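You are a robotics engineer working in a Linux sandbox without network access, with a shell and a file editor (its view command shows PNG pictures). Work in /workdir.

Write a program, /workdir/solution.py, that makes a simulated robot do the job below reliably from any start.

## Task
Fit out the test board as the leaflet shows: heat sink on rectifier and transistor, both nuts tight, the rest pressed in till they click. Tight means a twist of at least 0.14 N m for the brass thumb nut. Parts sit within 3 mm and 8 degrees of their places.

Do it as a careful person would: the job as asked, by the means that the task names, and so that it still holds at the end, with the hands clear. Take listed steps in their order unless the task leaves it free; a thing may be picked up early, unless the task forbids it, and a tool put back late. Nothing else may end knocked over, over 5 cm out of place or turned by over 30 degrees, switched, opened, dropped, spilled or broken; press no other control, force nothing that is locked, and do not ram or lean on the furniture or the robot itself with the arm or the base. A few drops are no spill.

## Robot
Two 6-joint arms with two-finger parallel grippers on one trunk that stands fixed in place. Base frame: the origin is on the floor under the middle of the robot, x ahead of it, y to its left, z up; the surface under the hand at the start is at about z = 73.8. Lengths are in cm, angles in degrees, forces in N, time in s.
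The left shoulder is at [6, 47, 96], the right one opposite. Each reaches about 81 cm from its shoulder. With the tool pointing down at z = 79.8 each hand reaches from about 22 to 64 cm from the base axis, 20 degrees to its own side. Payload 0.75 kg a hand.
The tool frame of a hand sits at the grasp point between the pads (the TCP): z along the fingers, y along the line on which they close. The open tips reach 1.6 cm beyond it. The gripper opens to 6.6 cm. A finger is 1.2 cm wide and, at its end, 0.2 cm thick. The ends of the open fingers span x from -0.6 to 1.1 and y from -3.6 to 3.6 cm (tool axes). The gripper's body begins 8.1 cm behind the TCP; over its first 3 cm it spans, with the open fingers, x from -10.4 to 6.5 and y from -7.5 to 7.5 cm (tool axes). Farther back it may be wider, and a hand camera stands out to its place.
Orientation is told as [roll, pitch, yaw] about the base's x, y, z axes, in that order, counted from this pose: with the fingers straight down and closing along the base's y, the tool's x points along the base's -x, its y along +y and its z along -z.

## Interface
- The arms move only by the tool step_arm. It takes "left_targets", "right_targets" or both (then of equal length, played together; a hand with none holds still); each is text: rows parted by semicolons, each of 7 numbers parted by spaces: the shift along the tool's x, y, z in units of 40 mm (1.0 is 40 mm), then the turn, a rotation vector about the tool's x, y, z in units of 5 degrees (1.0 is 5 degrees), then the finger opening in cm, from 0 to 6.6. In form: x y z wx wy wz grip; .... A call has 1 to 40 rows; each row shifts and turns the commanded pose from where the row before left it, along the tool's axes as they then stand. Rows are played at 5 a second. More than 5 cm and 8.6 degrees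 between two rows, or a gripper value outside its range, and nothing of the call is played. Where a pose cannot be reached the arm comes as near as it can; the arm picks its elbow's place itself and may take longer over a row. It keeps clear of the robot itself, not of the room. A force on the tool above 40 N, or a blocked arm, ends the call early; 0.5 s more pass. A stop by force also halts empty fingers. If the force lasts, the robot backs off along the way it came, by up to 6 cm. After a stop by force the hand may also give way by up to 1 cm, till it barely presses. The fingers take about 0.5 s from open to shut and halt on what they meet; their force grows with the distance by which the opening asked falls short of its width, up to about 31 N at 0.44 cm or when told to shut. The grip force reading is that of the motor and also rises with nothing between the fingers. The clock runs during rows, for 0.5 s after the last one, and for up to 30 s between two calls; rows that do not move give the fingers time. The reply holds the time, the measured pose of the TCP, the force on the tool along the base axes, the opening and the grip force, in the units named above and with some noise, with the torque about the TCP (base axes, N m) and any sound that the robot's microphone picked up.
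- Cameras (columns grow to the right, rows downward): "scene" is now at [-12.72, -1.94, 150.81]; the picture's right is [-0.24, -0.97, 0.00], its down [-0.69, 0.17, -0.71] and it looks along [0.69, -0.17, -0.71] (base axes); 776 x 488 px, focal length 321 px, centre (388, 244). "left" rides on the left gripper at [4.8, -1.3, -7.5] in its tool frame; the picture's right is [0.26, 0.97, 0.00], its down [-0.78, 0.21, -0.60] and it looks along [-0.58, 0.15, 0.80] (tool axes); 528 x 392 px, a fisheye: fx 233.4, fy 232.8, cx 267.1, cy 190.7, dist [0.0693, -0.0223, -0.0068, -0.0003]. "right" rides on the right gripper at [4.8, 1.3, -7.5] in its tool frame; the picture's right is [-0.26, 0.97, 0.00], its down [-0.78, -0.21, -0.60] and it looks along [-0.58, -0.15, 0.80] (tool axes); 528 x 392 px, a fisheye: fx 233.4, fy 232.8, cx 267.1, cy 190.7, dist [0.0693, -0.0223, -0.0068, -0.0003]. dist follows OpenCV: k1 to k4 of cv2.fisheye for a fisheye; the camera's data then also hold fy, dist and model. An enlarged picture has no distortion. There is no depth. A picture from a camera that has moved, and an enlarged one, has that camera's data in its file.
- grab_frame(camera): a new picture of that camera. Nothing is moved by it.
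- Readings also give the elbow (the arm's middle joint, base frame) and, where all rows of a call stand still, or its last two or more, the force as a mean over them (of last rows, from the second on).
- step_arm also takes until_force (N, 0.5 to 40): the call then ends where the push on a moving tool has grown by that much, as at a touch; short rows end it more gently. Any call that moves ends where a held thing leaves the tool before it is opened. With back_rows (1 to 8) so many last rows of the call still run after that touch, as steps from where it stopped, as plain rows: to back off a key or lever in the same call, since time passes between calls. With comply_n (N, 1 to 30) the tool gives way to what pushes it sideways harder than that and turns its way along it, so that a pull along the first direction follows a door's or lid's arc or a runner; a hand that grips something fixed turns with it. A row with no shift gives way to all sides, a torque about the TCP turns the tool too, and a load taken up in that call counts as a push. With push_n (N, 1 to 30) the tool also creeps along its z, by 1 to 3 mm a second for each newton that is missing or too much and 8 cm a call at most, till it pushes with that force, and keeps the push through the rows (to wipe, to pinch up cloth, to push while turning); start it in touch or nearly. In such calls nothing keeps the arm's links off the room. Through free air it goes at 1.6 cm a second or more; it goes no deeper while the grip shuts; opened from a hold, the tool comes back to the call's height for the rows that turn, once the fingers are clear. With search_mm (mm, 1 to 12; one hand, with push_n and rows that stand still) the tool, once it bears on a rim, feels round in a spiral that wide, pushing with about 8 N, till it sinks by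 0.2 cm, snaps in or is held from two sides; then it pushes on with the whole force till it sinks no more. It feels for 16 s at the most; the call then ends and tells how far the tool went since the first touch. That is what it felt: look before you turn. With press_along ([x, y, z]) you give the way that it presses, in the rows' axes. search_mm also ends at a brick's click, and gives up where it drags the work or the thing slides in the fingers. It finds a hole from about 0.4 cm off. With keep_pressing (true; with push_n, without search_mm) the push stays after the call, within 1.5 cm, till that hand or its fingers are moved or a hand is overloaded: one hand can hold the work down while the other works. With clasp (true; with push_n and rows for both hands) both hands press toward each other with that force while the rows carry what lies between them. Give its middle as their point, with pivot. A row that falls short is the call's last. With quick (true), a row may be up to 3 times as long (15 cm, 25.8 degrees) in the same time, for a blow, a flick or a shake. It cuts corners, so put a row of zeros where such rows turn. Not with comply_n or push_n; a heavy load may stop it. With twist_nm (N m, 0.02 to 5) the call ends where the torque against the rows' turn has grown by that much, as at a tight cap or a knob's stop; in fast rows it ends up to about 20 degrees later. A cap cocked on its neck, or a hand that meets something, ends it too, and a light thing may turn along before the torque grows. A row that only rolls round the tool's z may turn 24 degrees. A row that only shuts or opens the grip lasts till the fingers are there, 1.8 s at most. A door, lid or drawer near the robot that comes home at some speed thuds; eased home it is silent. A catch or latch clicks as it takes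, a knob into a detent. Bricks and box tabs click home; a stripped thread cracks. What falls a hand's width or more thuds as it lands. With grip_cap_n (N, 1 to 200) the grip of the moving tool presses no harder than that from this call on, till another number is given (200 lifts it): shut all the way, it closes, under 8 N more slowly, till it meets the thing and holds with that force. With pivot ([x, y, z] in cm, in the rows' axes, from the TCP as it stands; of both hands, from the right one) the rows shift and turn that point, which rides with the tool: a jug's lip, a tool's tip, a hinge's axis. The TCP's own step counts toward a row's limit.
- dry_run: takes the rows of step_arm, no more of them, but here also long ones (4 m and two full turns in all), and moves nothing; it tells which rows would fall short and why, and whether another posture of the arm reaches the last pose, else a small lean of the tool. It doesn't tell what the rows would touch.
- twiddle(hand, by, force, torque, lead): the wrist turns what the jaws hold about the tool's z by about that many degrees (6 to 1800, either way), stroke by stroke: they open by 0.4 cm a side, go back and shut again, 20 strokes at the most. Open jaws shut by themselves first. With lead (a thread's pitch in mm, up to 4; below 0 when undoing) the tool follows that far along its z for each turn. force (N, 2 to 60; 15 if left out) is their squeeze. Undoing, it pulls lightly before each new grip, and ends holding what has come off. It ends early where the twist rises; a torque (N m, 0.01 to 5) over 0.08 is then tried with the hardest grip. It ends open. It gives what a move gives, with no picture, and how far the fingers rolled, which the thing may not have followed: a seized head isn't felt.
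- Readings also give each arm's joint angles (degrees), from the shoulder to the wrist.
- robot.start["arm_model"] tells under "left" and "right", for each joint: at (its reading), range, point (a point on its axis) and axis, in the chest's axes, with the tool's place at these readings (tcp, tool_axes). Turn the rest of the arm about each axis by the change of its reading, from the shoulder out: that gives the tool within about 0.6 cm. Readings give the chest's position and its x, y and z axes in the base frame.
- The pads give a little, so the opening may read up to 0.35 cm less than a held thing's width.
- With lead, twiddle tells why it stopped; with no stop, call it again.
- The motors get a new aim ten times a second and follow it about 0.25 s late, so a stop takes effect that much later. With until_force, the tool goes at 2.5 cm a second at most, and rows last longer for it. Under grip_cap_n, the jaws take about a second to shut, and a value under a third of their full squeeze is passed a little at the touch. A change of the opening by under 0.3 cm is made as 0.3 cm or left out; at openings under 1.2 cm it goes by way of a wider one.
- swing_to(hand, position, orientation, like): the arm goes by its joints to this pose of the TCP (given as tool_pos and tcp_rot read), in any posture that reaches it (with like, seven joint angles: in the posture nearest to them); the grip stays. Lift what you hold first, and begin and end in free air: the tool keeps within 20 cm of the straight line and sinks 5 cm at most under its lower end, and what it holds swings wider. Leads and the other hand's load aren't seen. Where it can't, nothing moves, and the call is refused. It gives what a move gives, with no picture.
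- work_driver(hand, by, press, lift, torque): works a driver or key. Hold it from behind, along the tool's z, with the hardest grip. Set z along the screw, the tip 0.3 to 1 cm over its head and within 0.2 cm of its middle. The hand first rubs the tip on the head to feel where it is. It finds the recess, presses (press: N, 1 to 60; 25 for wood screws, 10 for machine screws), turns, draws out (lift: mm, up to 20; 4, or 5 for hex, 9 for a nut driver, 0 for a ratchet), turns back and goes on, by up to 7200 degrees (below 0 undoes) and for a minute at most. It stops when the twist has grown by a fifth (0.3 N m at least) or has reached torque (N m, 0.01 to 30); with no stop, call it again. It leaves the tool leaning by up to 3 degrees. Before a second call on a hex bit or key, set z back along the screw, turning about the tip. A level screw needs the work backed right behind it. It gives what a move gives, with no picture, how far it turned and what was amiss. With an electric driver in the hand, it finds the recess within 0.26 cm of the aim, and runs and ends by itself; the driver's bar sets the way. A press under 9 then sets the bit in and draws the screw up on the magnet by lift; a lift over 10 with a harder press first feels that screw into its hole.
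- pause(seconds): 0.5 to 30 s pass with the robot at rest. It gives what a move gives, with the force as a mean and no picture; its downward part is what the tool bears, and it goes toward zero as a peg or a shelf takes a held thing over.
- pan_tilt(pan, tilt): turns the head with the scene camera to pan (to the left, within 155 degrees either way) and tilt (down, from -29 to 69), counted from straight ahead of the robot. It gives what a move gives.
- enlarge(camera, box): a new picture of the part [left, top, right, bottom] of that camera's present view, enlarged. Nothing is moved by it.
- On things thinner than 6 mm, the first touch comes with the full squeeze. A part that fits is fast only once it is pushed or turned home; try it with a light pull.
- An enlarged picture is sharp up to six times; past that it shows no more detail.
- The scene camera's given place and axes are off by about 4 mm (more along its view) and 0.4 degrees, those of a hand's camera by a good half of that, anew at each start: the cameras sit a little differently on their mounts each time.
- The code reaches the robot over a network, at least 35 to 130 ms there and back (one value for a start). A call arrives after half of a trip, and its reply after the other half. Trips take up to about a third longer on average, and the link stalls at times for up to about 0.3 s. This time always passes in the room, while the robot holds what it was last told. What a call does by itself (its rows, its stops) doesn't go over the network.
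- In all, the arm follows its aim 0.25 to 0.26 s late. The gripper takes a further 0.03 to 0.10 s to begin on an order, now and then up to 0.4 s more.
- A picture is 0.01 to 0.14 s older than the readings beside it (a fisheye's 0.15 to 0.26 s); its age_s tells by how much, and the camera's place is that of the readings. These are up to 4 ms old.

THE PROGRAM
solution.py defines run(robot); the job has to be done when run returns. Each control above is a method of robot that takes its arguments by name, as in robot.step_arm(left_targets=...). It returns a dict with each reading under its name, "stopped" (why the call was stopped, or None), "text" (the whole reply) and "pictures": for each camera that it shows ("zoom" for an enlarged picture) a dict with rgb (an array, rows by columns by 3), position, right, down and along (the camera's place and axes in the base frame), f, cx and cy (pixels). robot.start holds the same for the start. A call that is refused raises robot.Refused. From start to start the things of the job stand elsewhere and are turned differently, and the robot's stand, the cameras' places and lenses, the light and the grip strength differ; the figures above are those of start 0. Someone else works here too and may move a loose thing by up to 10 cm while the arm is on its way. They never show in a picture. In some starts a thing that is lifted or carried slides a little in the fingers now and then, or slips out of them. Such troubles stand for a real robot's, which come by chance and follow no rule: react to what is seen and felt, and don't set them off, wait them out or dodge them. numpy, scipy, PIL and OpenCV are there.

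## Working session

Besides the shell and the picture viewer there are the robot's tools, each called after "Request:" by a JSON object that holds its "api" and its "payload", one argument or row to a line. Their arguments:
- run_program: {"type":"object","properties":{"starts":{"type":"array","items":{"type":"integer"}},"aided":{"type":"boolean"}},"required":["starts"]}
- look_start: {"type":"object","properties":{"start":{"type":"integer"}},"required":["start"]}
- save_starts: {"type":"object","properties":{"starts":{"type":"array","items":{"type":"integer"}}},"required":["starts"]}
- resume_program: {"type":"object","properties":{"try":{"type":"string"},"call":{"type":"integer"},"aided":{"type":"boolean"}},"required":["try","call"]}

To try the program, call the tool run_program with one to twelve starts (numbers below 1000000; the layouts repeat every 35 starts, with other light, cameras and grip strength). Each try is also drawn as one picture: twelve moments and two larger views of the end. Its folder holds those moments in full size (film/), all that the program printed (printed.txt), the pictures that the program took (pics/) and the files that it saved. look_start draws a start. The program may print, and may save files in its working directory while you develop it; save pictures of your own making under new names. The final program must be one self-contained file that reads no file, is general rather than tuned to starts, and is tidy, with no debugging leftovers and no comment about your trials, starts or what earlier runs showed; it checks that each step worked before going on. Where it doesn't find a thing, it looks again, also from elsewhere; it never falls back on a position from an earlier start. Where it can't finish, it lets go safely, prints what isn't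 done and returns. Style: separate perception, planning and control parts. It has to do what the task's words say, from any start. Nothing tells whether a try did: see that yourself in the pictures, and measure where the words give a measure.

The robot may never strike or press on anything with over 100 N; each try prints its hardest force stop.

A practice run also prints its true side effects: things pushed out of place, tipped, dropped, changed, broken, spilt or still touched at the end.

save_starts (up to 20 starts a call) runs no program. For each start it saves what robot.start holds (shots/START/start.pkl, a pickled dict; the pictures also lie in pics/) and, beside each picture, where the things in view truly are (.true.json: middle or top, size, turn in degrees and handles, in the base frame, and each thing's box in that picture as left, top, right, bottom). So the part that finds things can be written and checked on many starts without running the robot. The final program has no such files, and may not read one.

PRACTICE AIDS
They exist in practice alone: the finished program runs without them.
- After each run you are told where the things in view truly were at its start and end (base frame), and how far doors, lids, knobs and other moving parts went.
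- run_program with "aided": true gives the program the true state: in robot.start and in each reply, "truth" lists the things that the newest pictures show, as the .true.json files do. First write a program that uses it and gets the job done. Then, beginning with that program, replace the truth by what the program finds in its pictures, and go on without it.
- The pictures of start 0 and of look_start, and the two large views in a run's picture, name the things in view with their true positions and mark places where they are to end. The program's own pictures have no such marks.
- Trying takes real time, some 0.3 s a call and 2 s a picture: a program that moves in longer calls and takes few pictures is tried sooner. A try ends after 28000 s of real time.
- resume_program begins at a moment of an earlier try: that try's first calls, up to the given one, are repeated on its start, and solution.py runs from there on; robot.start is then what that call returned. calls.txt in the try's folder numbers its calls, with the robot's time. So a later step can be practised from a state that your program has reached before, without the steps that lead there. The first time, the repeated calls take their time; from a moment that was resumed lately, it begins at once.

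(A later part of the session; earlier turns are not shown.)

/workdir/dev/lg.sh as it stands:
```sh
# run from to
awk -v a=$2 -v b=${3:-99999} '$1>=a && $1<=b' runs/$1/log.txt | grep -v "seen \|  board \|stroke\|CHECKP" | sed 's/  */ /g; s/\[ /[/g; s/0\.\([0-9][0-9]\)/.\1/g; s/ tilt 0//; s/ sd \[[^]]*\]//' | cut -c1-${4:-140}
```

```bash
cd /workdir && cat src/j_arm* src/m_job*
```

```text
# =============================================================================================
# Control: one arm
# =============================================================================================

class Arm:
    """Moves an arm by rows, leading each joint by what friction, weight and a wanted push take away.

    What is still missed at the end of a free move goes into a bias, which holds near that place.
    """

    PLAY = np.array([0.28, 0.27, 0.40, 0.12, 0.13, 0.30])
    PLAY_UNDER_WEIGHT = np.array([0.0, 0.064, 0.0, 0.0, 0.0, 0.0])
    SAG = np.array([0.0, 0.16, 0.15, 0.8, 0.5, 0.0])
    GIVE = np.array([0.6, 0.21, 0.21, 1.12, 0.54, 1.4])

    def __init__(self, robot, rig, hand):
        self.robot, self.hand = robot, hand
        self.chain, self.nominal = rig.chains[hand], rig.nominal[hand]
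        self.opening = FULL_OPENING
        self.bias, self.doubt = np.zeros(6), 3.0
        self.play_of_joints = self.PLAY.copy()
        self.sounds, self.astray, self.calls = [], False, 0
        self.read(robot.start)
        self.command = self.nominal.forward(self.q)

    def read(self, reply):
        self.reply = reply
        self.q = self.nominal.joints(read_tool(reply, self.hand), read_joints(reply, self.hand))
        self.width = reply[self.hand + "_width"]
        self.sounds += re.findall("snap|pop", "".join(re.findall("heard.*", reply.get("text", ""))))

    @property
    def tool(self):
        return self.chain.forward(self.q)

    @property
    def heard_click(self):
        """Whether a catch has taken, and not let go again, since the list of sounds was last emptied."""
        return self.sounds[-1:] == ["snap"]

    def aim(self, q, way=0.0, load=0.0):
        """The command that takes the joints to q, coming this way (per joint 1, -1, or 0 to rest there)."""
        weight = self.chain.weight(q)
        aim = q + way * (self.play_of_joints + self.PLAY_UNDER_WEIGHT * abs(weight)) - self.SAG * weight + self.GIVE * load
        return nudged(self.nominal.forward(np.clip(aim, self.nominal.low, self.nominal.high)), self.bias)

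    def swing(self, q):
        """A move by the joints through free air, after which the commanded pose is known exactly."""
        self.bias, self.doubt = np.zeros(6), 3.0
        T = self.aim(q)
        angles = Rotation.from_matrix(T[:3, :3] @ TOOL_DOWN).as_euler("xyz", degrees=True)
        self.read(self.robot.swing_to(hand=self.hand, position=T[:3, 3].tolist(), orientation=angles.tolist(),
                                      like=np.insert(q, 2, 0.0).tolist()))
        self.command, self.astray, self.calls = T, False, 0

    def play(self, aims, openings=None, **options):
        """Sends commanded poses as rows."""
        openings = [self.opening] * len(aims) if openings is None else openings
        rows, last = [], self.command
        for aim, opening in zip(aims, openings):
            start, step = last, difference(aim, last)
            count = 1 + int(max(norm(step[:3]) / 4.6, norm(step[3:]) / 8.2))
            for i in range(count):
                between = nudged(start, step * (i + 1) / count)
                relative = inverse(last) @ between
                rows.append((between, np.r_[relative[:3, 3] / 4, to_rotvec(relative[:3, :3]) / 5, opening]))
                last = between
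        for first in range(0, len(rows), 40):
            batch = rows[first:first + 40]
            text = ";".join(" ".join("%.5f" % value for value in row) for _, row in batch)
            self.read(self.robot.step_arm(**{self.hand + "_targets": text}, **options))
            self.command, self.opening, self.calls = batch[-1][0], batch[-1][1][6], self.calls + 1
            trouble = self.reply["stopped"] or "".join(re.findall("out of reach.*", self.reply["text"]))
            if trouble:
                self.command, self.astray = self.nominal.forward(self.q), True
                raise Mishap(f"the {self.hand} arm stopped: {trouble}")

    def aims(self, path, loads=None):
        """Commands for joint postures, one a row, each with the torques that the joints are to give."""
        aims, last, way = [], self.q, np.zeros(6)
        for i, q in enumerate(path):
            moving = np.abs(q - last) > 0.03
            way, last = np.where(moving, np.sign(q - last), way), np.where(moving, q, last)
            aims.append(self.aim(q, way, 0.0 if loads is None else loads[i]))
        return aims

    def follow(self, path, opening=None, familiar=False):
        """Goes through joint postures and comes to rest at the last, in free air; a new opening is taken halfway.

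        familiar tells that the bias was learnt there.
        """
        path = [self.chain.eased(q) for q in path]
        goal = self.nominal.forward(path[-1])
        change = difference(goal, self.nominal.forward(self.q))
        distance = 0.0 if familiar else norm(change[:3]) + norm(change[3:]) / 3
        self.bias *= max(0.0, 1 - distance / 60)
        self.doubt = min(3.0, self.doubt + (0.1 if familiar else 0.03) + (distance / 12) ** 2)
        aims = self.aims(path)
        aims += aims[-1:] * 2 + [self.aim(path[-1])]
        self.play(aims, [self.opening if opening is None or 2 * i < len(path) else opening for i in range(len(aims))])
        self.learn_play(*self.nominal.posture(np.array(aims[-2:]))[:, 0])
        gain = self.doubt / (self.doubt + 1)
        self.bias += gain * np.clip(difference(goal, self.nominal.forward(self.q)), -0.6, 0.6)
        self.doubt *= 1 - gain

    def learn_play(self, leading, resting):
        """Learns the waist's play from how far it stayed behind the last command that led it."""
        if abs(leading - resting) > 0.05:
            behind = np.clip(np.sign(leading - resting) * (leading - self.q[0]), 0.1, 0.5)
            self.play_of_joints[0] += 0.08 * (behind - self.play_of_joints[0])

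    def bear_down(self, path, force, rows=3, kept=0.0):
        """Goes through joint postures, keeping one downward push at the fingertips, and then builds up another."""
        path = [self.chain.eased(q) for q in path]
        forces = np.r_[np.full(len(path), kept), np.linspace(kept, force, rows + 1)[1:], force]
        self.play(self.aims(path + path[-1:] * (rows + 1), np.outer(forces, self.chain.torques(path[-1], 1.0))))

    def line(self, *poses, step=0.5, start=None):
        """Postures along straight ways through tool poses."""
        tools, start = [], self.tool if start is None else start
        for T in poses:
            change = difference(T, start)
            count = max(1, math.ceil(max(norm(change[:3]), norm(change[3:]) / 4) / step))
            tools += [nudged(start, change * (i + 1) / count) for i in range(count)]
            start = T
        path = self.chain.posture(np.array(tools))
        if not np.isfinite(path).all():
            raise Mishap("a pose is out of reach")
        return path

    def rise(self, height):
        self.follow(self.line(shifted(self.tool, UP * height)))

    def relax(self):
        """Takes all push off the tool where it stands."""
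        self.play([self.aim(self.q)] * 2)

    def regain(self):
        """After a stop, whose commanded pose isn't told, rises into free air and takes up a known one."""
        if self.astray:
            self.rise(4.0)
            self.swing(self.chain.posture(shifted(self.tool, UP)))

    def set_fingers(self, opening, **options):
        self.play([self.command] * 3, [opening] * 3, **options)


# =============================================================================================
# The job
# =============================================================================================

class Job:
    """Works through the leaflet, and gets over mishaps by looking again and trying anew."""

    TRIES_IN_A_ROW, TRIES_IN_ALL = 8, 40

    def __init__(self, robot):
        self.troubles = (Mishap, robot.Refused, ValueError)
        self.rig = Rig(robot.start)
        self.arms = {hand: Arm(robot, self.rig, hand) for hand in HANDS}
        self.scene = Scene(robot, self.rig, self.arms)
        self.planner = Planner(self.rig)
        self.worker = Worker(self.rig, self.arms, self.scene, self.planner)
        self.prepared = self.checked = False

    @property
    def open_places(self):
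        return [place for place in PLACES if all(part.place is not place for part in self.scene.parts)]

    def prepare(self):
        """Clears the view, finds the board, calibrates both arms against it and finds the parts."""
        for hand, arm in self.arms.items():
            arm.swing(arm.chain.posture(Worker.PARKING[hand]))
        self.scene.find_board()
        for hand, arm in self.arms.items():
            seen = 0
            for q in self.planner.board_views(hand):
                self.worker.travel(arm, q)
                seen += self.scene.sight_board(hand)
            if seen < 2:
                raise Mishap(f"the {hand} hand's camera doesn't show the board")
        self.survey()
        self.prepared = True

    def survey(self):
        self.worker.clear_view()
        pictures = self.scene.overview()
        self.scene.survey(pictures)
        if self.scene.missing():
            self.scene.search(pictures, anyhow=True)
        note("survey: missing", [kind.name for kind in self.scene.missing()])  #DEV

    def scan(self, kind):
        """Goes over the table with the hands' cameras till a part of a kind turns up."""
        for point in self.scene.scan_points():
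            try:
                view = self.worker.close_look(point, 18.0)
            except Unreachable:
                continue
            self.scene.search([Features(view, point)], anyhow=True)
            if self.scene.loose(kind):
                return
        raise Mishap(f"no {kind.name} is found")

    def part_for(self, place):
        """A loose part of the right kind; of two, the left one goes to the left place."""
        if not self.scene.loose(place.kind):
            self.survey()
        if not self.scene.loose(place.kind):
            self.scan(place.kind)
        parts = sorted(self.scene.loose(place.kind), key=lambda part: -part.centre[1])
        places = sorted((other for other in self.open_places if other.kind is place.kind), key=lambda other: other.at[0])
        there = [part for part in parts if norm(part.centre - apply(self.rig.board, place.at)) < 2.0]
        return there[0] if there else parts[min(places.index(place), len(parts) - 1)]

    def bring(self, place):
        """Takes a part to a place, regrasping it on the table as needed, and fixes it there."""
        worker, part = self.worker, self.part_for(place)
        fix = {LAID: worker.lay, SCREWED: worker.screw, CLICKED: worker.click}[place.fixing]
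        for _ in range(7):
            if not part.views or part.sureness < 0.9:
                worker.inspect(part)
            if worker.fix_as_it_sits(part, place):
                break
            transfer = self.planner.first_transfer(part, place, self.scene.others(part))
            if worker.pick(part, transfer):
                if transfer.final:
                    fix(place, inverse(self.rig.board) @ transfer.end)
                    break
                worker.put_down(transfer.end)
        else:
            raise Mishap(f"the {place.kind.name} keeps lying wrong")
        part.place = place

    def free_hands(self):
        """Sets down what is still held, and takes both arms out of the way."""
        worker, hold = self.worker, self.worker.hold
        for arm in self.arms.values():
            if arm.astray and not (hold and hold.arm is arm and hold.firm):
                arm.set_fingers(min(max(arm.width + 0.8, 3.0), FULL_OPENING), grip_cap_n=Worker.FULL_GRIP)
            arm.regain()
        if hold and hold.firm:
            worker.set_aside()
        elif hold:
            worker.hold = None
            self.scene.forget(hold.part)
        worker.clear_view()

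    def recover(self):
        """Frees the hands after a mishap, notes where they were, and looks at the board and the table anew."""
        for hand, arm in self.arms.items():
            if not self.worker.parked(arm):
                self.planner.failures.setdefault(hand, []).append(arm.tool)
        self.free_hands()
        self.scene.review()
        self.survey()

    def advance(self):
        """Does the next thing that the leaflet asks for; at the end, looks whether all is still in place."""
        step = [place for place in self.open_places if place.step == self.open_places[0].step]
        if not self.prepared:
            self.prepare()
        elif (not step or step[0].fixing == CLICKED) and not self.worker.nuts_tight:
            self.worker.tighten_nuts()
        elif step:
            self.bring(self.planner.next_place(step, [part for part in self.scene.parts if part.place]))
        else:
            self.worker.clear_view()
            self.scene.review()
            self.checked = not self.open_places

    def build(self):
        in_a_row = in_all = 0
        while not self.checked and in_a_row < self.TRIES_IN_A_ROW and in_all < self.TRIES_IN_ALL:
            try:
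                if in_a_row and self.prepared:
                    self.recover()
                self.advance()
                in_a_row, self.planner.failures = 0, {}
                on_progress(self)  #DEV
            except self.troubles as trouble:
                in_a_row, in_all = in_a_row + 1, in_all + 1
                print("Trouble:", trouble)
                on_mishap(self)  #DEV

    def give_up(self):
        """Lets go safely and tells what isn't done."""
        for _ in range(2 * self.prepared):
            try:
                self.free_hands()
            except self.troubles as trouble:
                print("Trouble:", trouble)
        undone = [f"{place.kind.name} not in place" for place in self.open_places]
        undone += ["nuts not tight"] * (not self.worker.nuts_tight)
        print("Not done:", ", ".join(undone) or "the last check of the board")


def run(robot):
    job = Job(robot)
    job.build()
    if job.checked:
        print("The board is fitted out.")
    else:
        job.give_up()
```

```bash
cd /workdir && cat src/k_skills*
```

```text
# =============================================================================================
# Control: handling parts
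# =============================================================================================

class Hold:
    """A part between an arm's fingers; grip is its pose in the tool's frame, first_grip that since it last slid."""

    def __init__(self, arm, part, grip, width):
        self.arm, self.part, self.width = arm, part, width
        self.grip = self.first_grip = grip

    def follow(self):
        self.part.pose = self.arm.tool @ self.grip

    def tool_for(self, T, height=0.0):
        """The tool's pose with which the part is at a pose, or so far over it."""
        return shifted(T, UP * height) @ inverse(self.grip)

    @property
    def firm(self):
        return abs(self.arm.width - self.width + 0.1) < 0.45 * min(1.0, self.width)


class Worker:
    """The skills: moving about, picking parts up, setting them down and fixing them in their places."""

    PARKING = {"left": pose(TOOL_DOWN, (30.0, 44.0, 105.0)), "right": pose(TOOL_DOWN, (30.0, -44.0, 105.0))}
    TOUCH, NUDGE, PRESSES, HARD_PRESS = 2.5, 7.0, (15.0, 21.0, 27.0), 33.0
    GENTLE_GRIP, FULL_GRIP = 8.0, 200.0

    def __init__(self, rig, arms, scene, planner):
        self.rig, self.arms, self.scene, self.planner = rig, arms, scene, planner
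        self.hold, self.wrenches, self.nuts_tight, self.clicked = None, {}, False, set()

    def terrain(self):
        """Everything but a held part; a blanket lies over the table while no part is known."""
        parts = self.scene.others(self.hold and self.hold.part)
        return Terrain(self.rig.board, parts, TABLE_HEIGHT + 5.0 * (not self.scene.parts))

    def parked(self, arm):
        return norm(arm.tool[:3, 3] - self.PARKING[arm.hand][:3, 3]) < 6

    def park(self, arm):
        """Takes an arm out of the way, where it also sheds the drift that many calls leave in its commanded pose."""
        q = arm.chain.posture(self.PARKING[arm.hand])
        if not self.parked(arm):
            self.go(arm, q, FULL_OPENING)
        if arm.calls > 10:
            arm.swing(q)

    def clear_view(self):
        for arm in self.arms.values():
            self.park(arm)

    def go(self, arm, q, opening=None):
        points = [finger_points(arm.width), finger_points(opening or arm.width), PALM_POINTS]
        if self.hold and self.hold.arm is arm:
            points.append(apply(self.hold.grip, skin(self.hold.part.kind.solids, 0.5)))
        if arm.chain.room(q) < -4:
            raise Mishap("a pose is out of reach")
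        arm.follow(route(arm.chain, arm.q, q, self.terrain(), np.vstack(points)), opening=opening)

    def travel(self, arm, q, opening=None):
        """Takes an arm to a posture over all things, with the other arm out of the way."""
        for other in self.arms.values():
            if other is not arm or arm.calls > 40 and not self.hold:
                self.park(other)
        self.go(arm, q, opening)

    def close_look(self, point, span, axis=None, shunned=()):
        """Takes a hand's camera to a point, and returns the view."""
        hand, q = self.planner.viewpoint(point, span, self.terrain(), self.arms, axis, shunned)
        self.travel(self.arms[hand], q, FULL_OPENING)
        return self.scene.look(hand, point, span + 4.0)

    def inspect(self, part):
        """Looks at a part closely, from more sides if need be, till it is clear how it lies."""
        eyes = [view.eye for view in part.views]
        for _ in range(4):
            view = self.close_look(part.centre, part.kind.span, part.pose[:3, 2] if part.sureness < 1 else None, eyes)
            self.scene.examine(part, view)
            eyes.append(view.eye)
            if part.well_known:
                return

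    def pick(self, part, transfer):
        """Takes hold of a part. False if it turns out to lie otherwise than was planned for."""
        arm, kind = self.arms[transfer.hand], part.kind
        tool = transfer.start @ transfer.grasp
        height = part.corners[:, 2].max() + 1.3 - apply(tool, TIP)[2]
        opening = min(FULL_OPENING, transfer.width + self.planner.ROOM_TO_PICK)
        self.travel(arm, arm.chain.posture(shifted(tool, UP * height)), opening)
        self.scene.examine(part, self.scene.look_at(arm.hand, part))
        start = kind.nearest_like(part.pose, transfer.start)
        change = difference(start, transfer.start)
        if norm(change[:3]) > 0.5 or norm(change[3:]) > 8:
            return False
        tool = start @ transfer.grasp
        arm.follow(arm.line(shifted(tool, UP * height), tool))
        for last in (False, False, False, True):
            miss = apply(arm.tool, TIP) - apply(tool, TIP)
            if last or norm(miss) < 0.17 or miss[2] > 0.45:
                break
            arm.follow(arm.line(tool))
        note("arrive", miss, difference(arm.tool, tool)[3:])  #DEV
        part.views = []
        if norm(miss) > 0.45:
            raise Mishap(f"the fingers didn't get down around the {kind.name}")
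        for squeeze in (self.GENTLE_GRIP, self.FULL_GRIP):
            arm.set_fingers(0.0, grip_cap_n=squeeze)
            note("width", squeeze, arm.width, round(transfer.width, 2), arm.reply[arm.hand + "_grasp_force"])  #DEV
            grip = inverse(arm.tool) @ start
            grip[1, 3] -= apply(grip @ transfer.grasp, TIP)[1]
            hold, width = Hold(arm, part, grip, transfer.width), arm.width
            if not hold.firm:
                arm.set_fingers(opening, grip_cap_n=self.FULL_GRIP)
                raise Mishap(f"the fingers closed to {width:.1f} cm on the {kind.name}")
        self.hold = hold
        return True

    def carry(self, T, height):
        """Takes the held part to a height over a pose and looks how it now sits in the fingers."""
        hold = self.hold
        self.travel(hold.arm, hold.arm.chain.posture(hold.tool_for(T, height)))
        hold.follow()
        if not hold.firm:
            raise Mishap(f"the {hold.part.kind.name} has slipped")
        self.scene.see_held(hold)
        if not np.isfinite(self.planner.cost_to_leave(hold, T[None], self.terrain())[0]):
            note("would collide or not reach")  #DEV
            if self.planner.strain(hold.arm.hand, hold.tool_for(T, 0.6)) == np.inf:
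                raise Mishap(f"the {hold.part.kind.name} has turned in the fingers")

    def lower(self, T, top, bottom, force):
        """Lowers the held part gently between two heights over a pose, and tells how far from that pose it stops."""
        hold, arm = self.hold, self.hold.arm
        above = hold.tool_for(T, top)
        clear = shifted(arm.tool, UP * max(0.0, top - difference(arm.tool @ hold.grip, T)[2]))
        path = [arm.line(clear, above, above, step=0.3), arm.line(hold.tool_for(T, bottom), step=0.15, start=above)]
        arm.bear_down(np.vstack(path), force)
        hold.follow()
        if not hold.firm:
            raise Mishap(f"the {hold.part.kind.name} has slipped")
        return difference(hold.part.pose, T)[:3]

    def release(self, room):
        """Opens the fingers and lifts them off the part."""
        hold, arm = self.hold, self.hold.arm
        arm.relax()
        hold.follow()
        arm.set_fingers(min(FULL_OPENING, hold.width + room))
        self.hold = None
        arm.rise(hold.part.corners[:, 2].max() + 1.5 - apply(arm.tool, TIP)[2])

    def put_down(self, T):
        """Sets the held part on the table and sees how it stands."""
        hold = self.hold
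        self.carry(T, 1.6)
        off = self.lower(T, 0.6, -0.15, 1.5)
        note("put down", off)  #DEV
        if off[2] > 0.6:
            raise Mishap(f"the {hold.part.kind.name} met something over the table")
        self.release(self.planner.ROOM_TO_PICK)
        self.scene.examine(hold.part, self.scene.look_at(hold.arm.hand, hold.part))

    def set_aside(self):
        """Sets the held part down at a free spot: in a way that it can rest or, failing that, as it is held."""
        hold, kind = self.hold, self.hold.part.kind
        hold.arm.rise(2.5)
        hold.follow()
        self.scene.see_held(hold)
        terrain = self.terrain()
        poses = (np.array(self.planner.staging_poses(kind, terrain, RESTS[kind]))[:, None] @ kind.alike).reshape(-1, 4, 4)
        costs = self.planner.cost_to_leave(hold, poses, terrain)
        if not np.isfinite(costs.min()):
            poses = np.array(self.planner.staging_poses(kind, terrain, [standing(kind, hold.part.pose[:3, :3])]))
            costs = self.planner.cost_to_leave(hold, poses, terrain)
        if not np.isfinite(costs.min()):
            raise Mishap(f"there is no way to set the {kind.name} down")
        self.put_down(poses[costs.argmin()])

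    def touch_rim(self, seat, entry):
        """Sets the held part down beside the opening; tells its height there, and how far it drifted on the way."""
        aside = unit(self.hold.arm.tool[:3, 1] * (1, 1, 0))
        aside *= 0.45 if aside @ seat[:3, 2] > -0.02 else -0.45
        for level in entry - np.array([0.0, 0.2, 0.4]):
            off = self.lower(shifted(seat, aside), level + 0.45, level - 0.2, self.TOUCH)
            note(" rim", aside[:2], "->", off[:2], "z %.2f" % (off[2] - entry), truth(self.hold.part))  #DEV
            if level - 0.22 < off[2] < entry + 0.45:
                return off[2], off * (0.4, 0.4, 0)
        raise Mishap(f"the {self.hold.part.kind.name} doesn't come to rest where it should")

    def feel_way_in(self, place, goal):
        """Brings the held part into the mouth of its socket or onto its studs, and returns its seat's pose."""
        hold, arm = self.hold, self.hold.arm
        seat = self.rig.board @ goal
        self.carry(seat, place.entry + 1.6)
        enough = min(0.33, 0.75 * place.entry)
        for _ in range(3):
            arm.follow(arm.line(shifted(arm.tool, UP * 0.3), hold.tool_for(seat, place.entry + 0.6)))
            hold.follow()
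            fit = self.scene.see_over_board(hold)
            frame = hold.part.pose @ inverse(fit.pose)
            seat = frame @ goal
            hunch = Hunch(frame[:3, :3] @ fit.covariance[:3, :3] @ frame[:3, :3].T,
                          unit(hold.part.centre - apply(arm.tool, CAMERA_PLACES[arm.hand])))
            rim, drift = self.touch_rim(seat, place.entry)
            hunch.add_height(rim - place.entry + 0.04)
            for count in range(6):
                aim = hunch.best_aim()
                above = shifted(seat, aim - drift)
                off = self.lower(above, rim + 0.4, rim - 0.12, self.TOUCH) + aim - drift
                note(" peck", aim[:2], "->", off[:2], "drop %.2f" % (rim - off[2]), difference(hold.part.pose, seat)[3:], truth(hold.part, place))  #DEV
                if 0.08 < rim - off[2] < enough:
                    push = self.NUDGE if place.fixing == CLICKED else self.TOUCH
                    arm.bear_down(arm.line(hold.tool_for(above, rim - 0.45), step=0.15), push)
                    hold.follow()
                    off = difference(hold.part.pose, seat)[:3]
                    note("  on", off[:2], "drop %.2f" % (rim - off[2]), truth(hold.part, place))  #DEV
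                    enough = max(0.2, enough - 0.04 * (count > 0))
                if rim - off[2] > enough:
                    return shifted(seat, off * (1, 1, 0) + UP * (rim - place.entry))
                hunch.add_miss(off)
                rim = min(max(rim, off[2] - 0.1), place.entry + 0.3)
                drift += (off - aim) * (1, 1, 0) / (count + 3)
        raise Mishap(f"the {hold.part.kind.name} didn't go into its place")

    def sink(self, seat, force, kept=0.0):
        """Pushes the held part on down to its seat, and tells how high over that it stays."""
        hold, arm = self.hold, self.hold.arm
        arm.bear_down(arm.line(hold.tool_for(seat, -0.05), step=0.15), force, 3, kept)
        hold.follow()
        note(" sink", force, difference(hold.part.pose, seat), arm.sounds, truth(hold.part))  #DEV
        return difference(hold.part.pose, seat)[2]

    def set_in(self, place, goal, force):
        """Brings the held part all the way into its place, and returns its seat's pose."""
        for _ in range(3):
            seat = self.feel_way_in(place, goal)
            if self.sink(seat, force) < (0.22 if place.fixing == LAID else 0.3):
                return seat
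            self.hold.arm.rise(place.entry + 0.5)
        raise Mishap(f"the {place.kind.name} doesn't go down in its place")

    def check_seat(self, part, place, hand):
        """Looks from a hand, and then from the head with the arms out of the way, whether a part is in its place."""
        views = [self.scene.board_view(hand, part.centre, part.kind.span + 7.0)]
        self.clear_view()
        if not self.scene.see_in_place(part, place, views + [self.scene.board_overview()]):
            raise Mishap(f"the {part.kind.name} isn't seen in its place")

    def lay(self, place, goal):
        part, arm = self.hold.part, self.hold.arm
        seat = self.set_in(place, goal, self.TOUCH)
        if angle_between(goal[:3, 2], UP) > 1:
            downhill = unit(seat[:3, 2] * (1, 1, 0))
            arm.bear_down(arm.line(shifted(arm.tool, 0.2 * downhill), step=0.07), 1.0, kept=1.0)
        self.release(self.planner.ROOM_TO_FREE)
        self.check_seat(part, place, arm.hand)

    def click(self, place, goal):
        """Presses the held part in, no harder than it needs; a last push on its top follows if the grip won't do."""
        part, arm = self.hold.part, self.hold.arm
        arm.sounds = []
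        try:
            seat, kept = self.set_in(place, goal, self.NUDGE + 2.0), self.NUDGE
            for force in self.PRESSES:
                if not arm.heard_click:
                    self.sink(seat, force, kept)
                    kept = force
        except Mishap:
            if not arm.heard_click:
                raise
        self.release(self.planner.ROOM_TO_FREE)
        arm.regain()
        if arm.heard_click:
            part.pose = self.rig.board @ goal
            self.clicked.add(place)
        else:
            self.check_seat(part, place, arm.hand)
            if not self.press_top(part, place):
                raise Mishap(f"the {part.kind.name} didn't click")

    def press_top(self, part, place):
        """Pushes on the top of a part in its place with shut fingers; True if it clicks."""
        for shift in (0.0, 0.25):
            hand, tool = self.planner.pusher(part, self.terrain(), shift)
            arm = self.arms[hand]
            self.travel(arm, arm.chain.posture(shifted(tool, UP * 1.5)), 0.0)
            arm.follow(arm.line(shifted(tool, UP * 0.4)))
            arm.sounds, kept = [], 0.0
            for force in (self.PRESSES[1], self.HARD_PRESS):
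                if not arm.heard_click:
                    arm.bear_down(arm.line(shifted(tool, -UP * 0.15), step=0.15), force, 4, kept)
                    note(" top", force, difference(arm.tool, tool), arm.sounds, truth(part))  #DEV
                    kept = force
            arm.relax()
            arm.rise(2.0)
            if arm.heard_click:
                self.clicked.add(place)
                return True
        return False

    def screw(self, place, goal):
        """Puts the held nut on its stud."""
        nut, arm = self.hold.part, self.hold.arm
        self.feel_way_in(place, shifted(goal, -UP * FIRST_THREAD))
        arm.bear_down(arm.line(shifted(arm.tool, -UP * 0.15)), self.TOUCH)
        self.release(self.planner.ROOM_TO_PICK)
        self.take_on(nut, place)

    def take_on(self, nut, place):
        self.wrenches[place], self.nuts_tight = Wrench(self, nut, place), False

    def fix_as_it_sits(self, part, place):
        """Finishes a part that is found in its place already; False if it isn't there or has to be set in anew."""
        if not part.sits_at(self.rig.board @ place.pose, 0.75 if place.fixing == SCREWED else 0.3):
            return False
        if place.fixing == SCREWED:
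            self.take_on(part, place)
        return place.fixing != CLICKED or place in self.clicked or self.press_top(part, place)

    def tighten_nuts(self):
        """Tightens both nuts by turns, for one alone would lever the heat sink off the parts under it."""
        first, second = self.wrenches.values()
        first.run_down()
        second.run_down()
        second.tighten(3)
        first.tighten(3)
        second.tighten(5)
        self.nuts_tight = True


class Wrench:
    """Turns a nut on its stud stroke by stroke, and keeps count of how high it stands over the heat sink."""

    NEARLY_DOWN, DOWN = 0.08, 0.05
    TWIST = 0.18

    def __init__(self, worker, nut, place):
        self.worker, self.scene, self.nut, self.place = worker, worker.scene, nut, place
        self.foot = apply(worker.rig.board, place.at)
        self.height, self.shift = FIRST_THREAD, np.zeros(3)
        self.stalls = 0
        self.ratchet = self.arm = None
        self.seen_height()

    def seen_height(self):
        self.worker.clear_view()
        height = self.scene.see_nut(self.nut, self.place, [self.scene.board_overview()])
        note("nut height", height, self.height, truth(self.nut))  #DEV
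        if height is None:
            raise Mishap("the nut isn't seen on its stud")
        return height

    def approach(self):
        """Brings the open fingers down around the nut."""
        worker = self.worker
        self.ratchet = worker.planner.ratchet(self.foot, Terrain(worker.rig.board, self.scene.others(self.nut)))
        self.arm = arm = worker.arms[self.ratchet.hand]
        middle = self.ratchet.poses(2 * self.ratchet.step, self.height)[1]
        worker.travel(arm, arm.chain.posture(shifted(middle, UP * 1.8)), self.ratchet.opening)
        self.shift = apply(self.scene.board_view(arm.hand, self.nut.centre, 12.0)[1], self.place.at) - self.foot
        arm.follow(arm.line(shifted(middle, self.shift + UP * 0.5)))

    def stroke(self, angle):
        """Takes the nut, turns it by up to an angle and lets go."""
        arm, ratchet = self.arm, self.ratchet
        tools = pose(None, self.shift) @ ratchet.poses(angle, self.height)
        way_back = pose(None, self.shift + UP * (max(self.height, 0.0) + 0.3)) @ ratchet.between(arm.tool, tools[0])
        arm.follow(paced(arm.chain.posture(np.concatenate([way_back, tools[:1]]))), familiar=True)
        for _ in range(3):
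            miss = apply(arm.tool, TIP) - apply(tools[0], TIP)
            if norm(miss) < 0.25:
                break
            arm.follow(arm.line(shifted(tools[0], UP * 0.4), tools[0]))
        path = paced(arm.chain.posture(tools))
        push, twist = 2.0 * (self.height > FIRST_THREAD - PITCH), self.TWIST * (self.height < self.DOWN)
        path = np.vstack([path, path[-1]])
        aims = arm.aims(path, [arm.chain.torques(q, push, twist) for q in path])
        arm.set_fingers(0.0)
        if abs(arm.width - self.nut.kind.size[0]) > 0.55:
            arm.set_fingers(ratchet.opening)
            raise Mishap("the fingers don't find the nut on its stud")
        try:
            arm.play(aims)
            self.stalls += self.height < self.DOWN
        except Mishap as mishap:
            print("A stroke on the nut ended early:", mishap)
        note("stroke", "miss", miss, "end", difference(arm.tool, tools[-1])[[0, 1, 2, 5]], "w", arm.width, "Mz", arm.reply[arm.hand + "_moment"][2], "h %.3f" % self.height, (truth(self.nut) or "")[15:])  #DEV
        arm.set_fingers(ratchet.opening)
        self.height -= PITCH * ratchet.step * (len(tools) - 1) / 360
        if arm.astray or arm.calls > 80:
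            arm.regain()
            self.approach()

    def run_down(self):
        """Turns the nut down till it is seen to be just short of the heat sink."""
        for _ in range(4):
            if self.height < self.NEARLY_DOWN + 0.01:
                return
            self.approach()
            while self.height > self.NEARLY_DOWN + 0.005:
                self.stroke((self.height - self.NEARLY_DOWN) / PITCH * 360)
            self.arm.rise(2.5)
            seen = self.seen_height()
            self.height = seen - 0.05 if seen > self.NEARLY_DOWN + 0.15 else self.height
        raise Mishap("the nut doesn't run down its stud")

    def tighten(self, stalls):
        """Turns the nut on till it has withstood the hardest grip in so many strokes in a row.

        Each stroke ends half a flute on, so the flutes show whether the nut has followed.
        """
        if self.stalls >= stalls:
            return
        self.approach()
        before = self.scene.see_flutes(self.nut, self.arm.hand)
        while self.stalls < stalls:
            if self.height < -0.3:
                raise Mishap("the nut doesn't get tight")
            flutes = 0.5 if self.stalls or self.ratchet.stroke < 1.5 * 360 / FLUTES else 1.5
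            self.stroke(flutes * 360 / FLUTES)
            after = self.scene.see_flutes(self.nut, self.arm.hand)
            note("flutes", flutes, "%.1f" % (np.degrees(np.angle(after * np.conj(before))) / FLUTES), "%.1f" % abs(after), (truth(self.nut) or "")[5:])  #DEV
            if abs(np.angle(after * np.conj(before))) > 0.9:
                self.stalls = 0
            before = after
        self.arm.rise(2.5)
```

```bash
cd /workdir && cat dev/harness.py; bash dev/lg.sh 042_start7 455 530 200
```

```text
# ---- development harness
import pickle,os,sys,time,io
np.set_printoptions(suppress=True,linewidth=200,precision=2,floatmode='fixed')
NAMES={'bridge rectifier':'rectifier','power transistor':'transistor','long heat sink':'heat sink','choke coil':'choke','black box capacitor':'black capacitor','grey box capacitor':'grey capacitor','small transformer':'transformer','yellow box capacitor':'yellow capacitor','plug-in relay':'relay','blue can capacitor':'blue can','purple can capacitor':'purple can','fuse carrier':'fuse carrier','control card':'control card','round buzzer':'buzzer','brass thumb nut':'nut'}
class G: tap=None; job=None; log=None; loud=False; shows=0; stop=None; cpu=time.process_time()
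class Tap:
    def __init__(s,robot): s._r=robot; s.start=robot.start; s.Refused=robot.Refused; s.n=0; s.now=robot.start.get('truth') or []; s.clock=0; s.last=robot.start
    def __getattr__(s,name):
        if name.startswith('__'): raise AttributeError(name)
        def call(**kw):
            r=getattr(s._r,name)(**kw); s.n+=1; s.now=r.get('truth') or []
            if 'left_tool_pos' in r:
                s.last=r; s.clock=r['clock']
                ex=[l for l in r['text'].split('\n') if l and not l.startswith(('left_','right_','clock','chest','head','left joints','right joints','stops so far','stopped in'))]
                if ex or r['stopped']: note('  <%s>'%name,r['stopped'] or '',' '.join(ex)[:400])
            return r
        return call
def overlay(view,kind,T):
    im=np.clip(view.image,0,255).astype(np.uint8).copy()
    i,p,a,o=kind.shape.seen_from(apply(inverse(T),view.eye)); w=apply(T,p); w=w[view.shows(w)] if len(w) else w
    for u,v in view.project(w): cv2.circle(im,(int(u*16),int(v*16)),14,(255,0,255),-1,cv2.LINE_AA,4)
    return im
def note(*a,quiet=0,show=None):
    if G.log is None: G.log=open('log.txt','a')
    n=G.tap.n if G.tap else 0
    line='%d '%n+' '.join(str(x) for x in a if x is not None)
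    if show:
        os.makedirs('ov',exist_ok=True); G.shows+=1
        cv2.imwrite('ov/%04d_%d.jpg'%(n,G.shows),overlay(*show)[...,::-1])
    G.log.write(line+'\n'); G.log.flush()
    if G.loud and not quiet: print(line)
def truth(part,place=None):
    l=[x for x in G.tap.now if NAMES.get(x['name'])==part.kind.name]
    if not l: return None
    x=min(l,key=lambda x:norm(np.subtract(x['centre'],part.centre))); c=np.array(x['centre'])
    B=G.job.rig.board[:3,3]; B=np.array([round((B[0]-3.3)/5)*5+3.3,round((B[1]-.2)/5)*5+.2,75.56])
    p=min((p for p in PLACES if p.kind is part.kind),key=lambda p:norm(B+[p.at[1],-p.at[0],0]-c))
    return 'true %s yaw %.0f tilt %.0f'%(c-B-[p.at[1],-p.at[0],p.at[2]+part.kind.middle[2]],x['yaw'],x['tilt'])
class Pk(pickle.Pickler):
    def persistent_id(s,o):
        if isinstance(o,Kind): return ('k',o.name)
        if isinstance(o,Place): return ('p',PLACES.index(o))
        if isinstance(o,Tap): return ('r',0)
        if isinstance(o,type) and globals().get(o.__name__) is o and o.__module__==Job.__module__: return ('c',o.__name__)
    def reducer_override(s,o):
        if type(o).__module__==Job.__module__ and not isinstance(o,type) and hasattr(o,'__dict__') and not callable(o):
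            d=dict(o.__dict__)
            if isinstance(o,View): d['image']=np.clip(o.image+0.5,0,255).astype(np.uint8)
            if isinstance(o,Planner): d['known_grasps']={}
            if isinstance(o,Job): d.pop('troubles',0)
            return (object.__new__,(type(o),),d)
        return NotImplemented
class Un(pickle.Unpickler):
    def persistent_load(s,i): return {'k':lambda:KINDS[i[1]],'p':lambda:PLACES[i[1]],'r':lambda:G.tap,'c':lambda:globals()[i[1]]}[i[0]]()
def checkpoint(job,extra=None):
    Pk(open('cp%d.pkl'%G.tap.n,'wb')).dump((job,G.tap.n,extra)); note('CHECKPOINT clock %.0f cpu %.0f'%(G.tap.clock,time.process_time()-G.cpu),[p.kind.name[:5] for p in job.scene.parts if p.place][-2:])
def load(f):
    job,n,extra=Un(open(f,'rb')).load()
    if G.tap: G.tap.n=n
    for v in [v for p in job.scene.parts for v in p.views]+list(job.scene.lenses.values()): v.image=v.image.astype(np.float32)
    G.job=job; G.extra=extra; return job
def begin(robot,state=None):
    G.tap=Tap(robot)
    if isinstance(state,(list,tuple)): state=[s for s in state if s.split('/')[0].split('_')[1]==os.getcwd().split('_')[-1]][0]
    G.job=load('/workdir/runs/'+state) if state else Job(G.tap)
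    upgrade(G.job)
    if state and 'left_tool_pos' in robot.start and max(np.abs(G.job.arms[h].q-read_joints(robot.start,h)).max() for h in HANDS)>1: print('REPLAY DIFFERS'); raise Enough
    return G.job
def upgrade(job):
    if G.tap: job.troubles=(Mishap,G.tap.Refused,ValueError)
    for o,k,v in [(job,'prepared',True),(job,'checked',False),(job.planner,'failures',{}),(job.worker,'clicked',set())]+[(p,'support',0.0) for p in job.scene.parts]+[(a,'calls',50) for a in job.arms.values()]:
        if not hasattr(o,k): setattr(o,k,v)
    for o,k,v in [(p,'leaning',False) for p in job.scene.parts]+[(a,k,v) for a in job.arms.values() for k,v in (('sounds',[]),('astray',False),('play_of_joints',Arm.PLAY.copy()))]:
        if not hasattr(o,k): setattr(o,k,v)
class Enough(Exception): pass
def on_progress(job):
    checkpoint(job)
    if G.stop and G.stop(job): raise Enough
def on_mishap(job):
    import traceback; e=sys.exc_info()[1]; note('MISHAP',e,[f.name for f in traceback.extract_tb(e.__traceback__)][1:]); checkpoint(job)
    G.mishaps=getattr(G,'mishaps',0)+1
    if G.mishaps>getattr(G,'max_mishaps',99): raise Enough
def zoom(job,hand,part):
    o='left' if hand=='right' else 'right'
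    job.scene.look(o,job.arms[o].tool[:3,3]-UP*30,2); job.scene.look('scene',part.centre,5); job.scene.look(hand,part.centre,4)
_play,_aims=Arm.play,Arm.aims
def _aims2(s,path,loads=None):
    G.path=np.array(path),loads; return _aims(s,path,loads)
def _play2(s,aims,openings=None,**o):
    q0=s.q.copy(); path=getattr(G,'path',None); G.path=None; bias=np.array(s.bias)
    try: _play(s,aims,openings,**o)
    finally:
        with open('arm.pkl','ab') as f: pickle.dump(dict(n=G.tap.n,by=sys._getframe(1).f_code.co_name,hand=s.hand,q0=q0,path=path,cmd=s.nominal.posture(np.array(aims)),q=s.q.copy(),bias=bias,F=s.reply[s.hand+'_ft_force'],M=s.reply[s.hand+'_moment'],w=s.nominal.weight(s.q),tag=getattr(G,'tag',None)),f)
Arm.play,Arm.aims=_play2,_aims2
def armlog(run):
    out=[]
    with open('/workdir/runs/%s/arm.pkl'%run,'rb') as f:
        while f.peek(1): out.append(pickle.load(f))
    return out

def dump(tag,*what):
    if not G.tap: return
    os.makedirs('dump',exist_ok=True); Pk(open('dump/%s%04d.pkl'%(tag,G.tap.n),'wb')).dump((what,G.tap.now))
_fih,_exa=found_in_hand,Scene.examine
def found_in_hand(view,kind,grip):
    h=G.tap and G.job.worker.hold
    if h: dump('hand',view,kind,grip,h.arm.tool)
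    return _fih(view,kind,grip)
def _examine(s,part,view):
    dump('exam',part,view,[(p.kind,p.pose,p.place) for p in s.others(part)],s.rig.board); return _exa(s,part,view)
Scene.examine=_examine
def start_no(): return int(os.getcwd().split('start')[-1])
455 examine grey capacitor merit .75 sup .93 sure 1.0 [.14 -.11 -.13] back .00 
455 flat .93.4 False true [-16.90 -42.20 -2.46] yaw 155 tilt 90
455 plan grey capacitor right stage cost 3.8 w 3.6 lean 0 0 room 15 21
457 examine grey capacitor merit .77 sup .93 sure 0.1 [.06 -.04 .01] back .93 
457 flat .93.4 False true [-16.90 -42.20 -2.46] yaw 155 tilt 90
459 arrive [.05 .04 -.02] [.02 -.03 -.43]
460 width 8.0 3.55 3.6 6.8
461 width 200.0 3.5 3.6 26.4
464 in hand [.04 .00 -.01 -.04 -.07 .20] sup .87 len 13.3
465 put down [-.13 -.06 -.12]
469 examine grey capacitor merit .83 sup .90 sure 0.4 [-.02 .00 -.03] back .00 
469 flat .90.3 False true [-18.30 -1.50 -2.16] yaw 91 tilt 90
469 plan grey capacitor left final cost 2.3 w 3.6 lean 40 50 room 8 31
474 examine grey capacitor merit .74 sup .98 sure 1.0 [-.20 .35 .07] back .55 
474 flat .98.8 False true [-18.30 -1.50 -2.16] yaw 91 tilt 90
475 arrive [.22 -.22 .53] [-.50 -.35 -.18]
475 MISHAP the fingers didn't get down around the grey capacitor ['advance', 'bring', 'pick']
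484 survey: missing []
486 examine grey capacitor merit .79 sup .94 sure 1.0 [-.23 .12 .02] back .00 
486 flat .91 tilt 1.0 False true [-18.30 -1.50 -2.16] yaw 91 tilt 90
486 plan grey capacitor left final cost 2.8 w 3.6 lean 40 50 room 8 31
488 examine grey capacitor merit .83 sup .95 sure 0.0 [.09 -.04 -.13] back .91 
488 flat .94 tilt 1.5 False true [-18.30 -1.50 -2.16] yaw 91 tilt 90
489 arrive [.02 .04 .06] [.17 .21 -.24]
490 width 8.0 3.55 3.6 4.7
491 width 200.0 3.5 3.6 24.5
493 in hand [-.07 -.02 .12 -.03 -1.97 -.10] sup .88 len 14.1
495 in hand [-.05 -.03 .10 -.03 -1.92 -.12] sup .89 len 14.2
496 on board grey capacitor [-.00 -.01 .02 -1.30 .35 -.14] sup .92 len 14.4 true [-.20 .10 1.14] yaw 90 tilt 2
497 rim [.00 .45] -> [.18 -.28] z -.06 true [.10 .20 .54] yaw 90 tilt 1
498 peck [.00 .00] -> [.05 -.01] drop .41 [-.25 -.12 -.10] true [.00 .00 .14] yaw 90 tilt 1
499 sink 9.0 [.08 -.01 .09 .32 -.23 .10] [] true [.00 .00 .14] yaw 90
500 sink 15.0 [.07 -.02 .07 -.18 -.12 .17] [] true [.00 .00 .14] yaw 91
501 <step_arm> heard: snap
501 sink 21.0 [.04 .03 -.03 .20 -.14 -.04] ['snap'] true [.00 .00 .04] yaw 90
508 examine black capacitor merit .89 sup .99 sure 1.0 [-.03 .05 .03] back .00 .33
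508 flat .99.0 False true [-19.60 -34.60 -2.26] yaw 4 tilt 90
508 plan black capacitor right stage cost 4.4 w 3.6 lean 0 0 room 24 22
510 examine black capacitor merit .85 sup .98 sure 0.4 [-.02 -.18 .01] back .99 
510 flat .99 tilt 1.1 False true [-19.60 -34.60 -2.26] yaw 4 tilt 90
511 <step_arm> right hand out of reach, approached as far as the arm can: row 6 (row 6: the arm would meet the robot's body; short by 0.4 cm and 0.0 degrees)
511 MISHAP the right arm stopped: out of reach, approached as far as the arm can: row 6 (row 6: the arm would meet the robot's body; short by 0.4 cm and 0.0 degrees) ['advance', 'bring', 'pick', 'foll
522 survey: missing []
522 plan black capacitor right stage cost 4.4 w 3.6 lean 0 0 room 23 21
524 examine black capacitor merit .65 sup .95 sure 0.2 [.14 .03 -.05] back .99 
524 flat .91 tilt 1.9 False true [-19.60 -34.60 -2.26] yaw 4 tilt 90
525 <step_arm> right hand out of reach, approached as far as the arm can: row 6 (row 6: the arm would meet the robot's body; short by 0.4 cm and 0.0 degrees)
525 MISHAP the right arm stopped: out of reach, approached as far as the arm can: row 6 (row 6: the arm would meet the robot's body; short by 0.4 cm and 0.0 degrees) ['advance', 'bring', 'pick', 'foll
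```

```bash
cd /workdir && bash dev/lg.sh 042_start7 740 800 200; ls runs/042_start7 | head -30; cat dev/lib.py
```

```text
740 on board yellow capacitor [-.01 -.00 -.01 -.18 .05 .10] sup .98 len 8.3 true [.00 -.10 .99] yaw 90
741 rim [-.01 -.45] -> [.24 -.11] z -.03 true [.20 -.60 .59] yaw 90 tilt 1
742 peck [.00 .00] -> [-.02 .04] drop .33 [.05 -.26 .02] true [.00 .00 .29] yaw 90
743 on [-.00 .05] drop .46 true [.00 .00 .09] yaw 90
744 sink 9.0 [.07 -.05 .08 .01 -.51 -.03] [] true [.00 .00 .09] yaw 90 tilt 1
745 sink 15.0 [.06 -.06 .09 -.38 -.05 .16] [] true [.00 .00 .09] yaw 90
746 <step_arm> heard: snap
746 sink 21.0 [.03 -.04 .01 .04 -.37 .12] ['snap'] true [.00 .00 -.01] yaw 90
753 examine buzzer merit .86 sup .98 sure 1.0 [-.03 -.09 -.02] back .00 
753 flat .98 tilt 1.1 False true [-3.40 -19.40 -1.81] yaw -66
753 plan buzzer left final cost 1.7 w 1.5 lean 15 15 room 8 22
757 examine buzzer merit .79 sup .95 sure 1.0 [-.11 .26 -.02] back .98 
757 flat .95.7 False true [-3.40 -19.40 -1.81] yaw -66 tilt 0
758 arrive [.06 -.13 .58] [-.28 -.14 .32]
758 MISHAP the fingers didn't get down around the buzzer ['advance', 'bring', 'pick']
767 survey: missing []
769 examine buzzer merit .88 sup .98 sure 1.0 [.07 -.03 -.05] back .00 
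769 flat .98 tilt 1.0 False true [-3.40 -19.40 -1.81] yaw -66
769 plan buzzer left final cost 1.7 w 1.5 lean 15 15 room 8 22
772 examine buzzer merit .77 sup .97 sure 1.0 [-.19 .19 -.00] back .97 
772 flat .97.6 False true [-3.40 -19.40 -1.81] yaw -66 tilt 0
774 arrive [.00 -.16 .02] [-.41 .06 .03]
775 width 8.0 1.43 1.5 5.3
776 width 200.0 1.38 1.5 24.6
778 in hand [.06 -.04 .04 .00 .07 .02] sup .98 len 3.9
780 in hand [.05 -.05 .05 .02 -.02 .04] sup .97 len 3.9
781 on board buzzer [.03 -.01 .12 .09 -.06 .00] sup .93 len 9.0 true [.00 .20 1.19] yaw -169 tilt 1
782 rim [.00 .45] -> [.05 .11] z .04 true [.10 .60 .59] yaw -169
783 peck [.00 .00] -> [-.08 -.11] drop .11 [-.11 .11 -.36] true [.00 -.10 .49] yaw -169
784 on [.03 -.01] drop .52 true [.00 .00 .09] yaw -169
785 sink 9.0 [.01 -.05 .07 -.14 .00 -.34] [] true [.00 .00 .09] yaw -169
786 <step_arm> heard: snap
786 sink 15.0 [-.01 -.03 -.01 -.03 -.04 .10] ['snap'] true [.00 .00 -.01] yaw -169
791 examine control card merit .63 sup .94 sure 9.0 [-.08 .07 -.16] back .00 
791 flat .94 tilt 1.8 False true [-7.40 -21.70 -3.06] yaw 10 tilt 97
791 plan control card right stage cost 5.1 w 4.4 lean 40 55 room 20 18
795 examine control card merit .55 sup .97 sure 9.0 [.13 -.15 .09] back .69 
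795 flat .97 tilt 1.6 False true [-7.40 -21.70 -3.06] yaw 10 tilt 97
799 arrive [.38 .03 .28] [.31 -.44 -.32]
799 MISHAP the fingers didn't get down around the control card ['advance', 'bring', 'pick']
arm.pkl
calls.txt
cp119.pkl
cp144.pkl
cp166.pkl
cp386.pkl
cp42.pkl
cp428.pkl
cp453.pkl
cp475.pkl
cp504.pkl
cp511.pkl
cp525.pkl
cp572.pkl
cp606.pkl
cp647.pkl
cp66.pkl
cp670.pkl
cp692.pkl
cp727.pkl
cp749.pkl
cp758.pkl
cp789.pkl
cp799.pkl
cp90.pkl
dump
film
film.png
log.txt
ov
import glob,os,pickle,json,time
for _f in sorted(glob.glob("/workdir/src/*.py"))+["/workdir/dev/harness.py"]:
    exec(compile(open(_f).read(),_f,'exec'))
np.set_printoptions(suppress=True,linewidth=200)
def draw(view,items,sc=2,crop=None):
    im=cv2.resize(np.clip(view.image,0,255).astype(np.uint8),None,fx=sc,fy=sc,interpolation=cv2.INTER_CUBIC)
    for shape,T,col in items:
        i,p,a,o=shape.seen_from(apply(inverse(T),view.eye))
        w=apply(T,p); w=w[view.shows(w)] if len(w) else w
        for u,v in (view.project(w)+0.5)*sc-0.5: cv2.circle(im,(int(u*16),int(v*16)),12,col,-1,cv2.LINE_AA,4)
    return im
def savim(im,f='/workdir/pics/m.png'): cv2.imwrite(f,np.ascontiguousarray(im[...,::-1]))
def tile(ims,cols,size=None):
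    if size: ims=[cv2.resize(m,size,interpolation=cv2.INTER_AREA) for m in ims]
    h=max(m.shape[0] for m in ims); w=max(m.shape[1] for m in ims)
    W=np.zeros((h*((len(ims)+cols-1)//cols),w*cols,3),np.uint8)
    for i,m in enumerate(ims): W[(i//cols)*h:(i//cols)*h+m.shape[0],(i%cols)*w:(i%cols)*w+m.shape[1]]=m
    return W
def Q(r,h): return np.delete(np.array(r[h+'_joint angles'],float),2)
NAMES={'bridge rectifier':'rectifier','power transistor':'transistor','long heat sink':'heat sink','choke coil':'choke','black box capacitor':'black capacitor','grey box capacitor':'grey capacitor','small transformer':'transformer','yellow box capacitor':'yellow capacitor','plug-in relay':'relay','blue can capacitor':'blue can','purple can capacitor':'purple can','fuse carrier':'fuse carrier','control card':'control card','round buzzer':'buzzer','brass thumb nut':'nut'}
def true_pose(x,sign=1):
    k=KINDS[NAMES[x['name']]]; R=turn('z',x['yaw'])@turn('x',sign*x['tilt'])
    return k,pose(R,np.array(x['centre'])-R@k.middle)
def loadrig(s):
    rig=Rig(pickle.load(open(f'/workdir/shots/{s}/start.pkl','rb'))); rig.errors,rig.first_guess=pickle.load(open(f'/workdir/dev/rig{s}.pkl','rb'))
    rig.errors=np.r_[rig.errors,np.zeros(42-len(rig.errors))]; rig.correct_chains()
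    return rig
STARTS=[0,1,2,3,7,8,10,11,14,16]
def loadrun(d,cp='cal2'):
    c=pickle.load(open(f'/workdir/runs/{d}/{cp}.pkl','rb')); rig=Rig(c['start']); rig.errors,rig.first_guess,rig.sightings=c['rig']
    rig.errors=np.r_[rig.errors,np.zeros(42-len(rig.errors))]; rig.correct_chains()
    return rig,c
def mkview(rig,rec):
    tag,h,pic,q,w,now=rec; v=rig.view(pic,h,q)
    if h!='scene':
        T=rig.chains[h].forward(v.reading); v.blockers=[(T@pose(None,[0,k*w/2,0]),FINGERS[k],.12) for k in (1,-1)]
    return v
def loadviews(d): return pickle.load(open(f'/workdir/runs/{d}/views.pkl','rb'))
def plot(X,Y,title='',size=(700,260),lim=None):
    X=np.array(X,float); Y=np.array(Y,float).reshape(len(X),-1); im=np.full((size[1],size[0],3),255,np.uint8)
    lo,hi=lim or (np.nanmin(Y),np.nanmax(Y))
    px=lambda x:(x-X.min())/(np.ptp(X)+1e-9)*(size[0]-50)+45; py=lambda y:size[1]-20-(np.clip(y,lo,hi)-lo)/(hi-lo)*(size[1]-35)
    for y in np.linspace(lo,hi,5): cv2.line(im,(45,int(py(y))),(size[0],int(py(y))),(210,210,210)); cv2.putText(im,'%.2f'%y,(0,int(py(y))+4),0,.4,(0,0,0))
    for x in np.linspace(X.min(),X.max(),9)[:-1]: cv2.putText(im,'%.0f'%x,(int(px(x)),size[1]-4),0,.4,(0,0,0))
    for y,c in zip(Y.T,[(220,0,0),(0,160,0),(0,0,230),(200,150,0),(160,0,200),(0,170,170)]):
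        p=np.int32(np.c_[px(X),py(y)]); cv2.polylines(im,[p],False,c,1,cv2.LINE_AA)
        for u in p: cv2.circle(im,tuple(map(int,u)),2,c,-1)
    cv2.putText(im,title,(50,12),0,.45,(0,0,0)); return im
import functools
@functools.lru_cache(4)
def runinfo(run):
    d='/workdir/runs/'+run
    calls=[int(l.split()[0]) for l in open(d+'/calls.txt') if 'enlarge' in l]
    pics=sorted(glob.glob(d+'/pics/*_zoom.png'),key=lambda f:int(f.split('/')[-1].split('_')[0]))
    cp=sorted(glob.glob(d+'/cp*.pkl'),key=lambda f:int(f.split('cp')[-1][:-4]))
    return dict(zip(calls[-len(pics):],pics)),load(cp[-1]),armlog(run)
def view_at(run,n):
    pics,job,log=runinfo(run); f=pics[max(k for k in pics if k<=n)]; p=json.load(open(f[:-4]+'.json')); p['rgb']=cv2.imread(f)[...,::-1]
    if p['position'][2]>140: return job.rig.view(p,'scene')
    qs={h:[r['q'] for r in log if r['hand']==h and r['n']<=n][-1] for h in HANDS}
    h=min(HANDS,key=lambda h:norm(job.rig.camera(h,qs[h])[:3,3]-p['position'])); v=job.rig.view(p,h,qs[h]); v.tool=job.rig.chains[h].forward(qs[h])
    return v
BOARDS=dict(enumerate([(53,5),(53,0),(58,0),(53,10),(53,5),(43,0),(53,5),(43,15),(58,-5),(58,5),(43,-5),(48,10),(48,0),(48,0),(43,0),(58,0),(48,15),(48,10),(48,15),(43,10)]))
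def true_board(s): return pose(turn('z',-90),(BOARDS[s][0]+.3,BOARDS[s][1]+.2,75.56))
```

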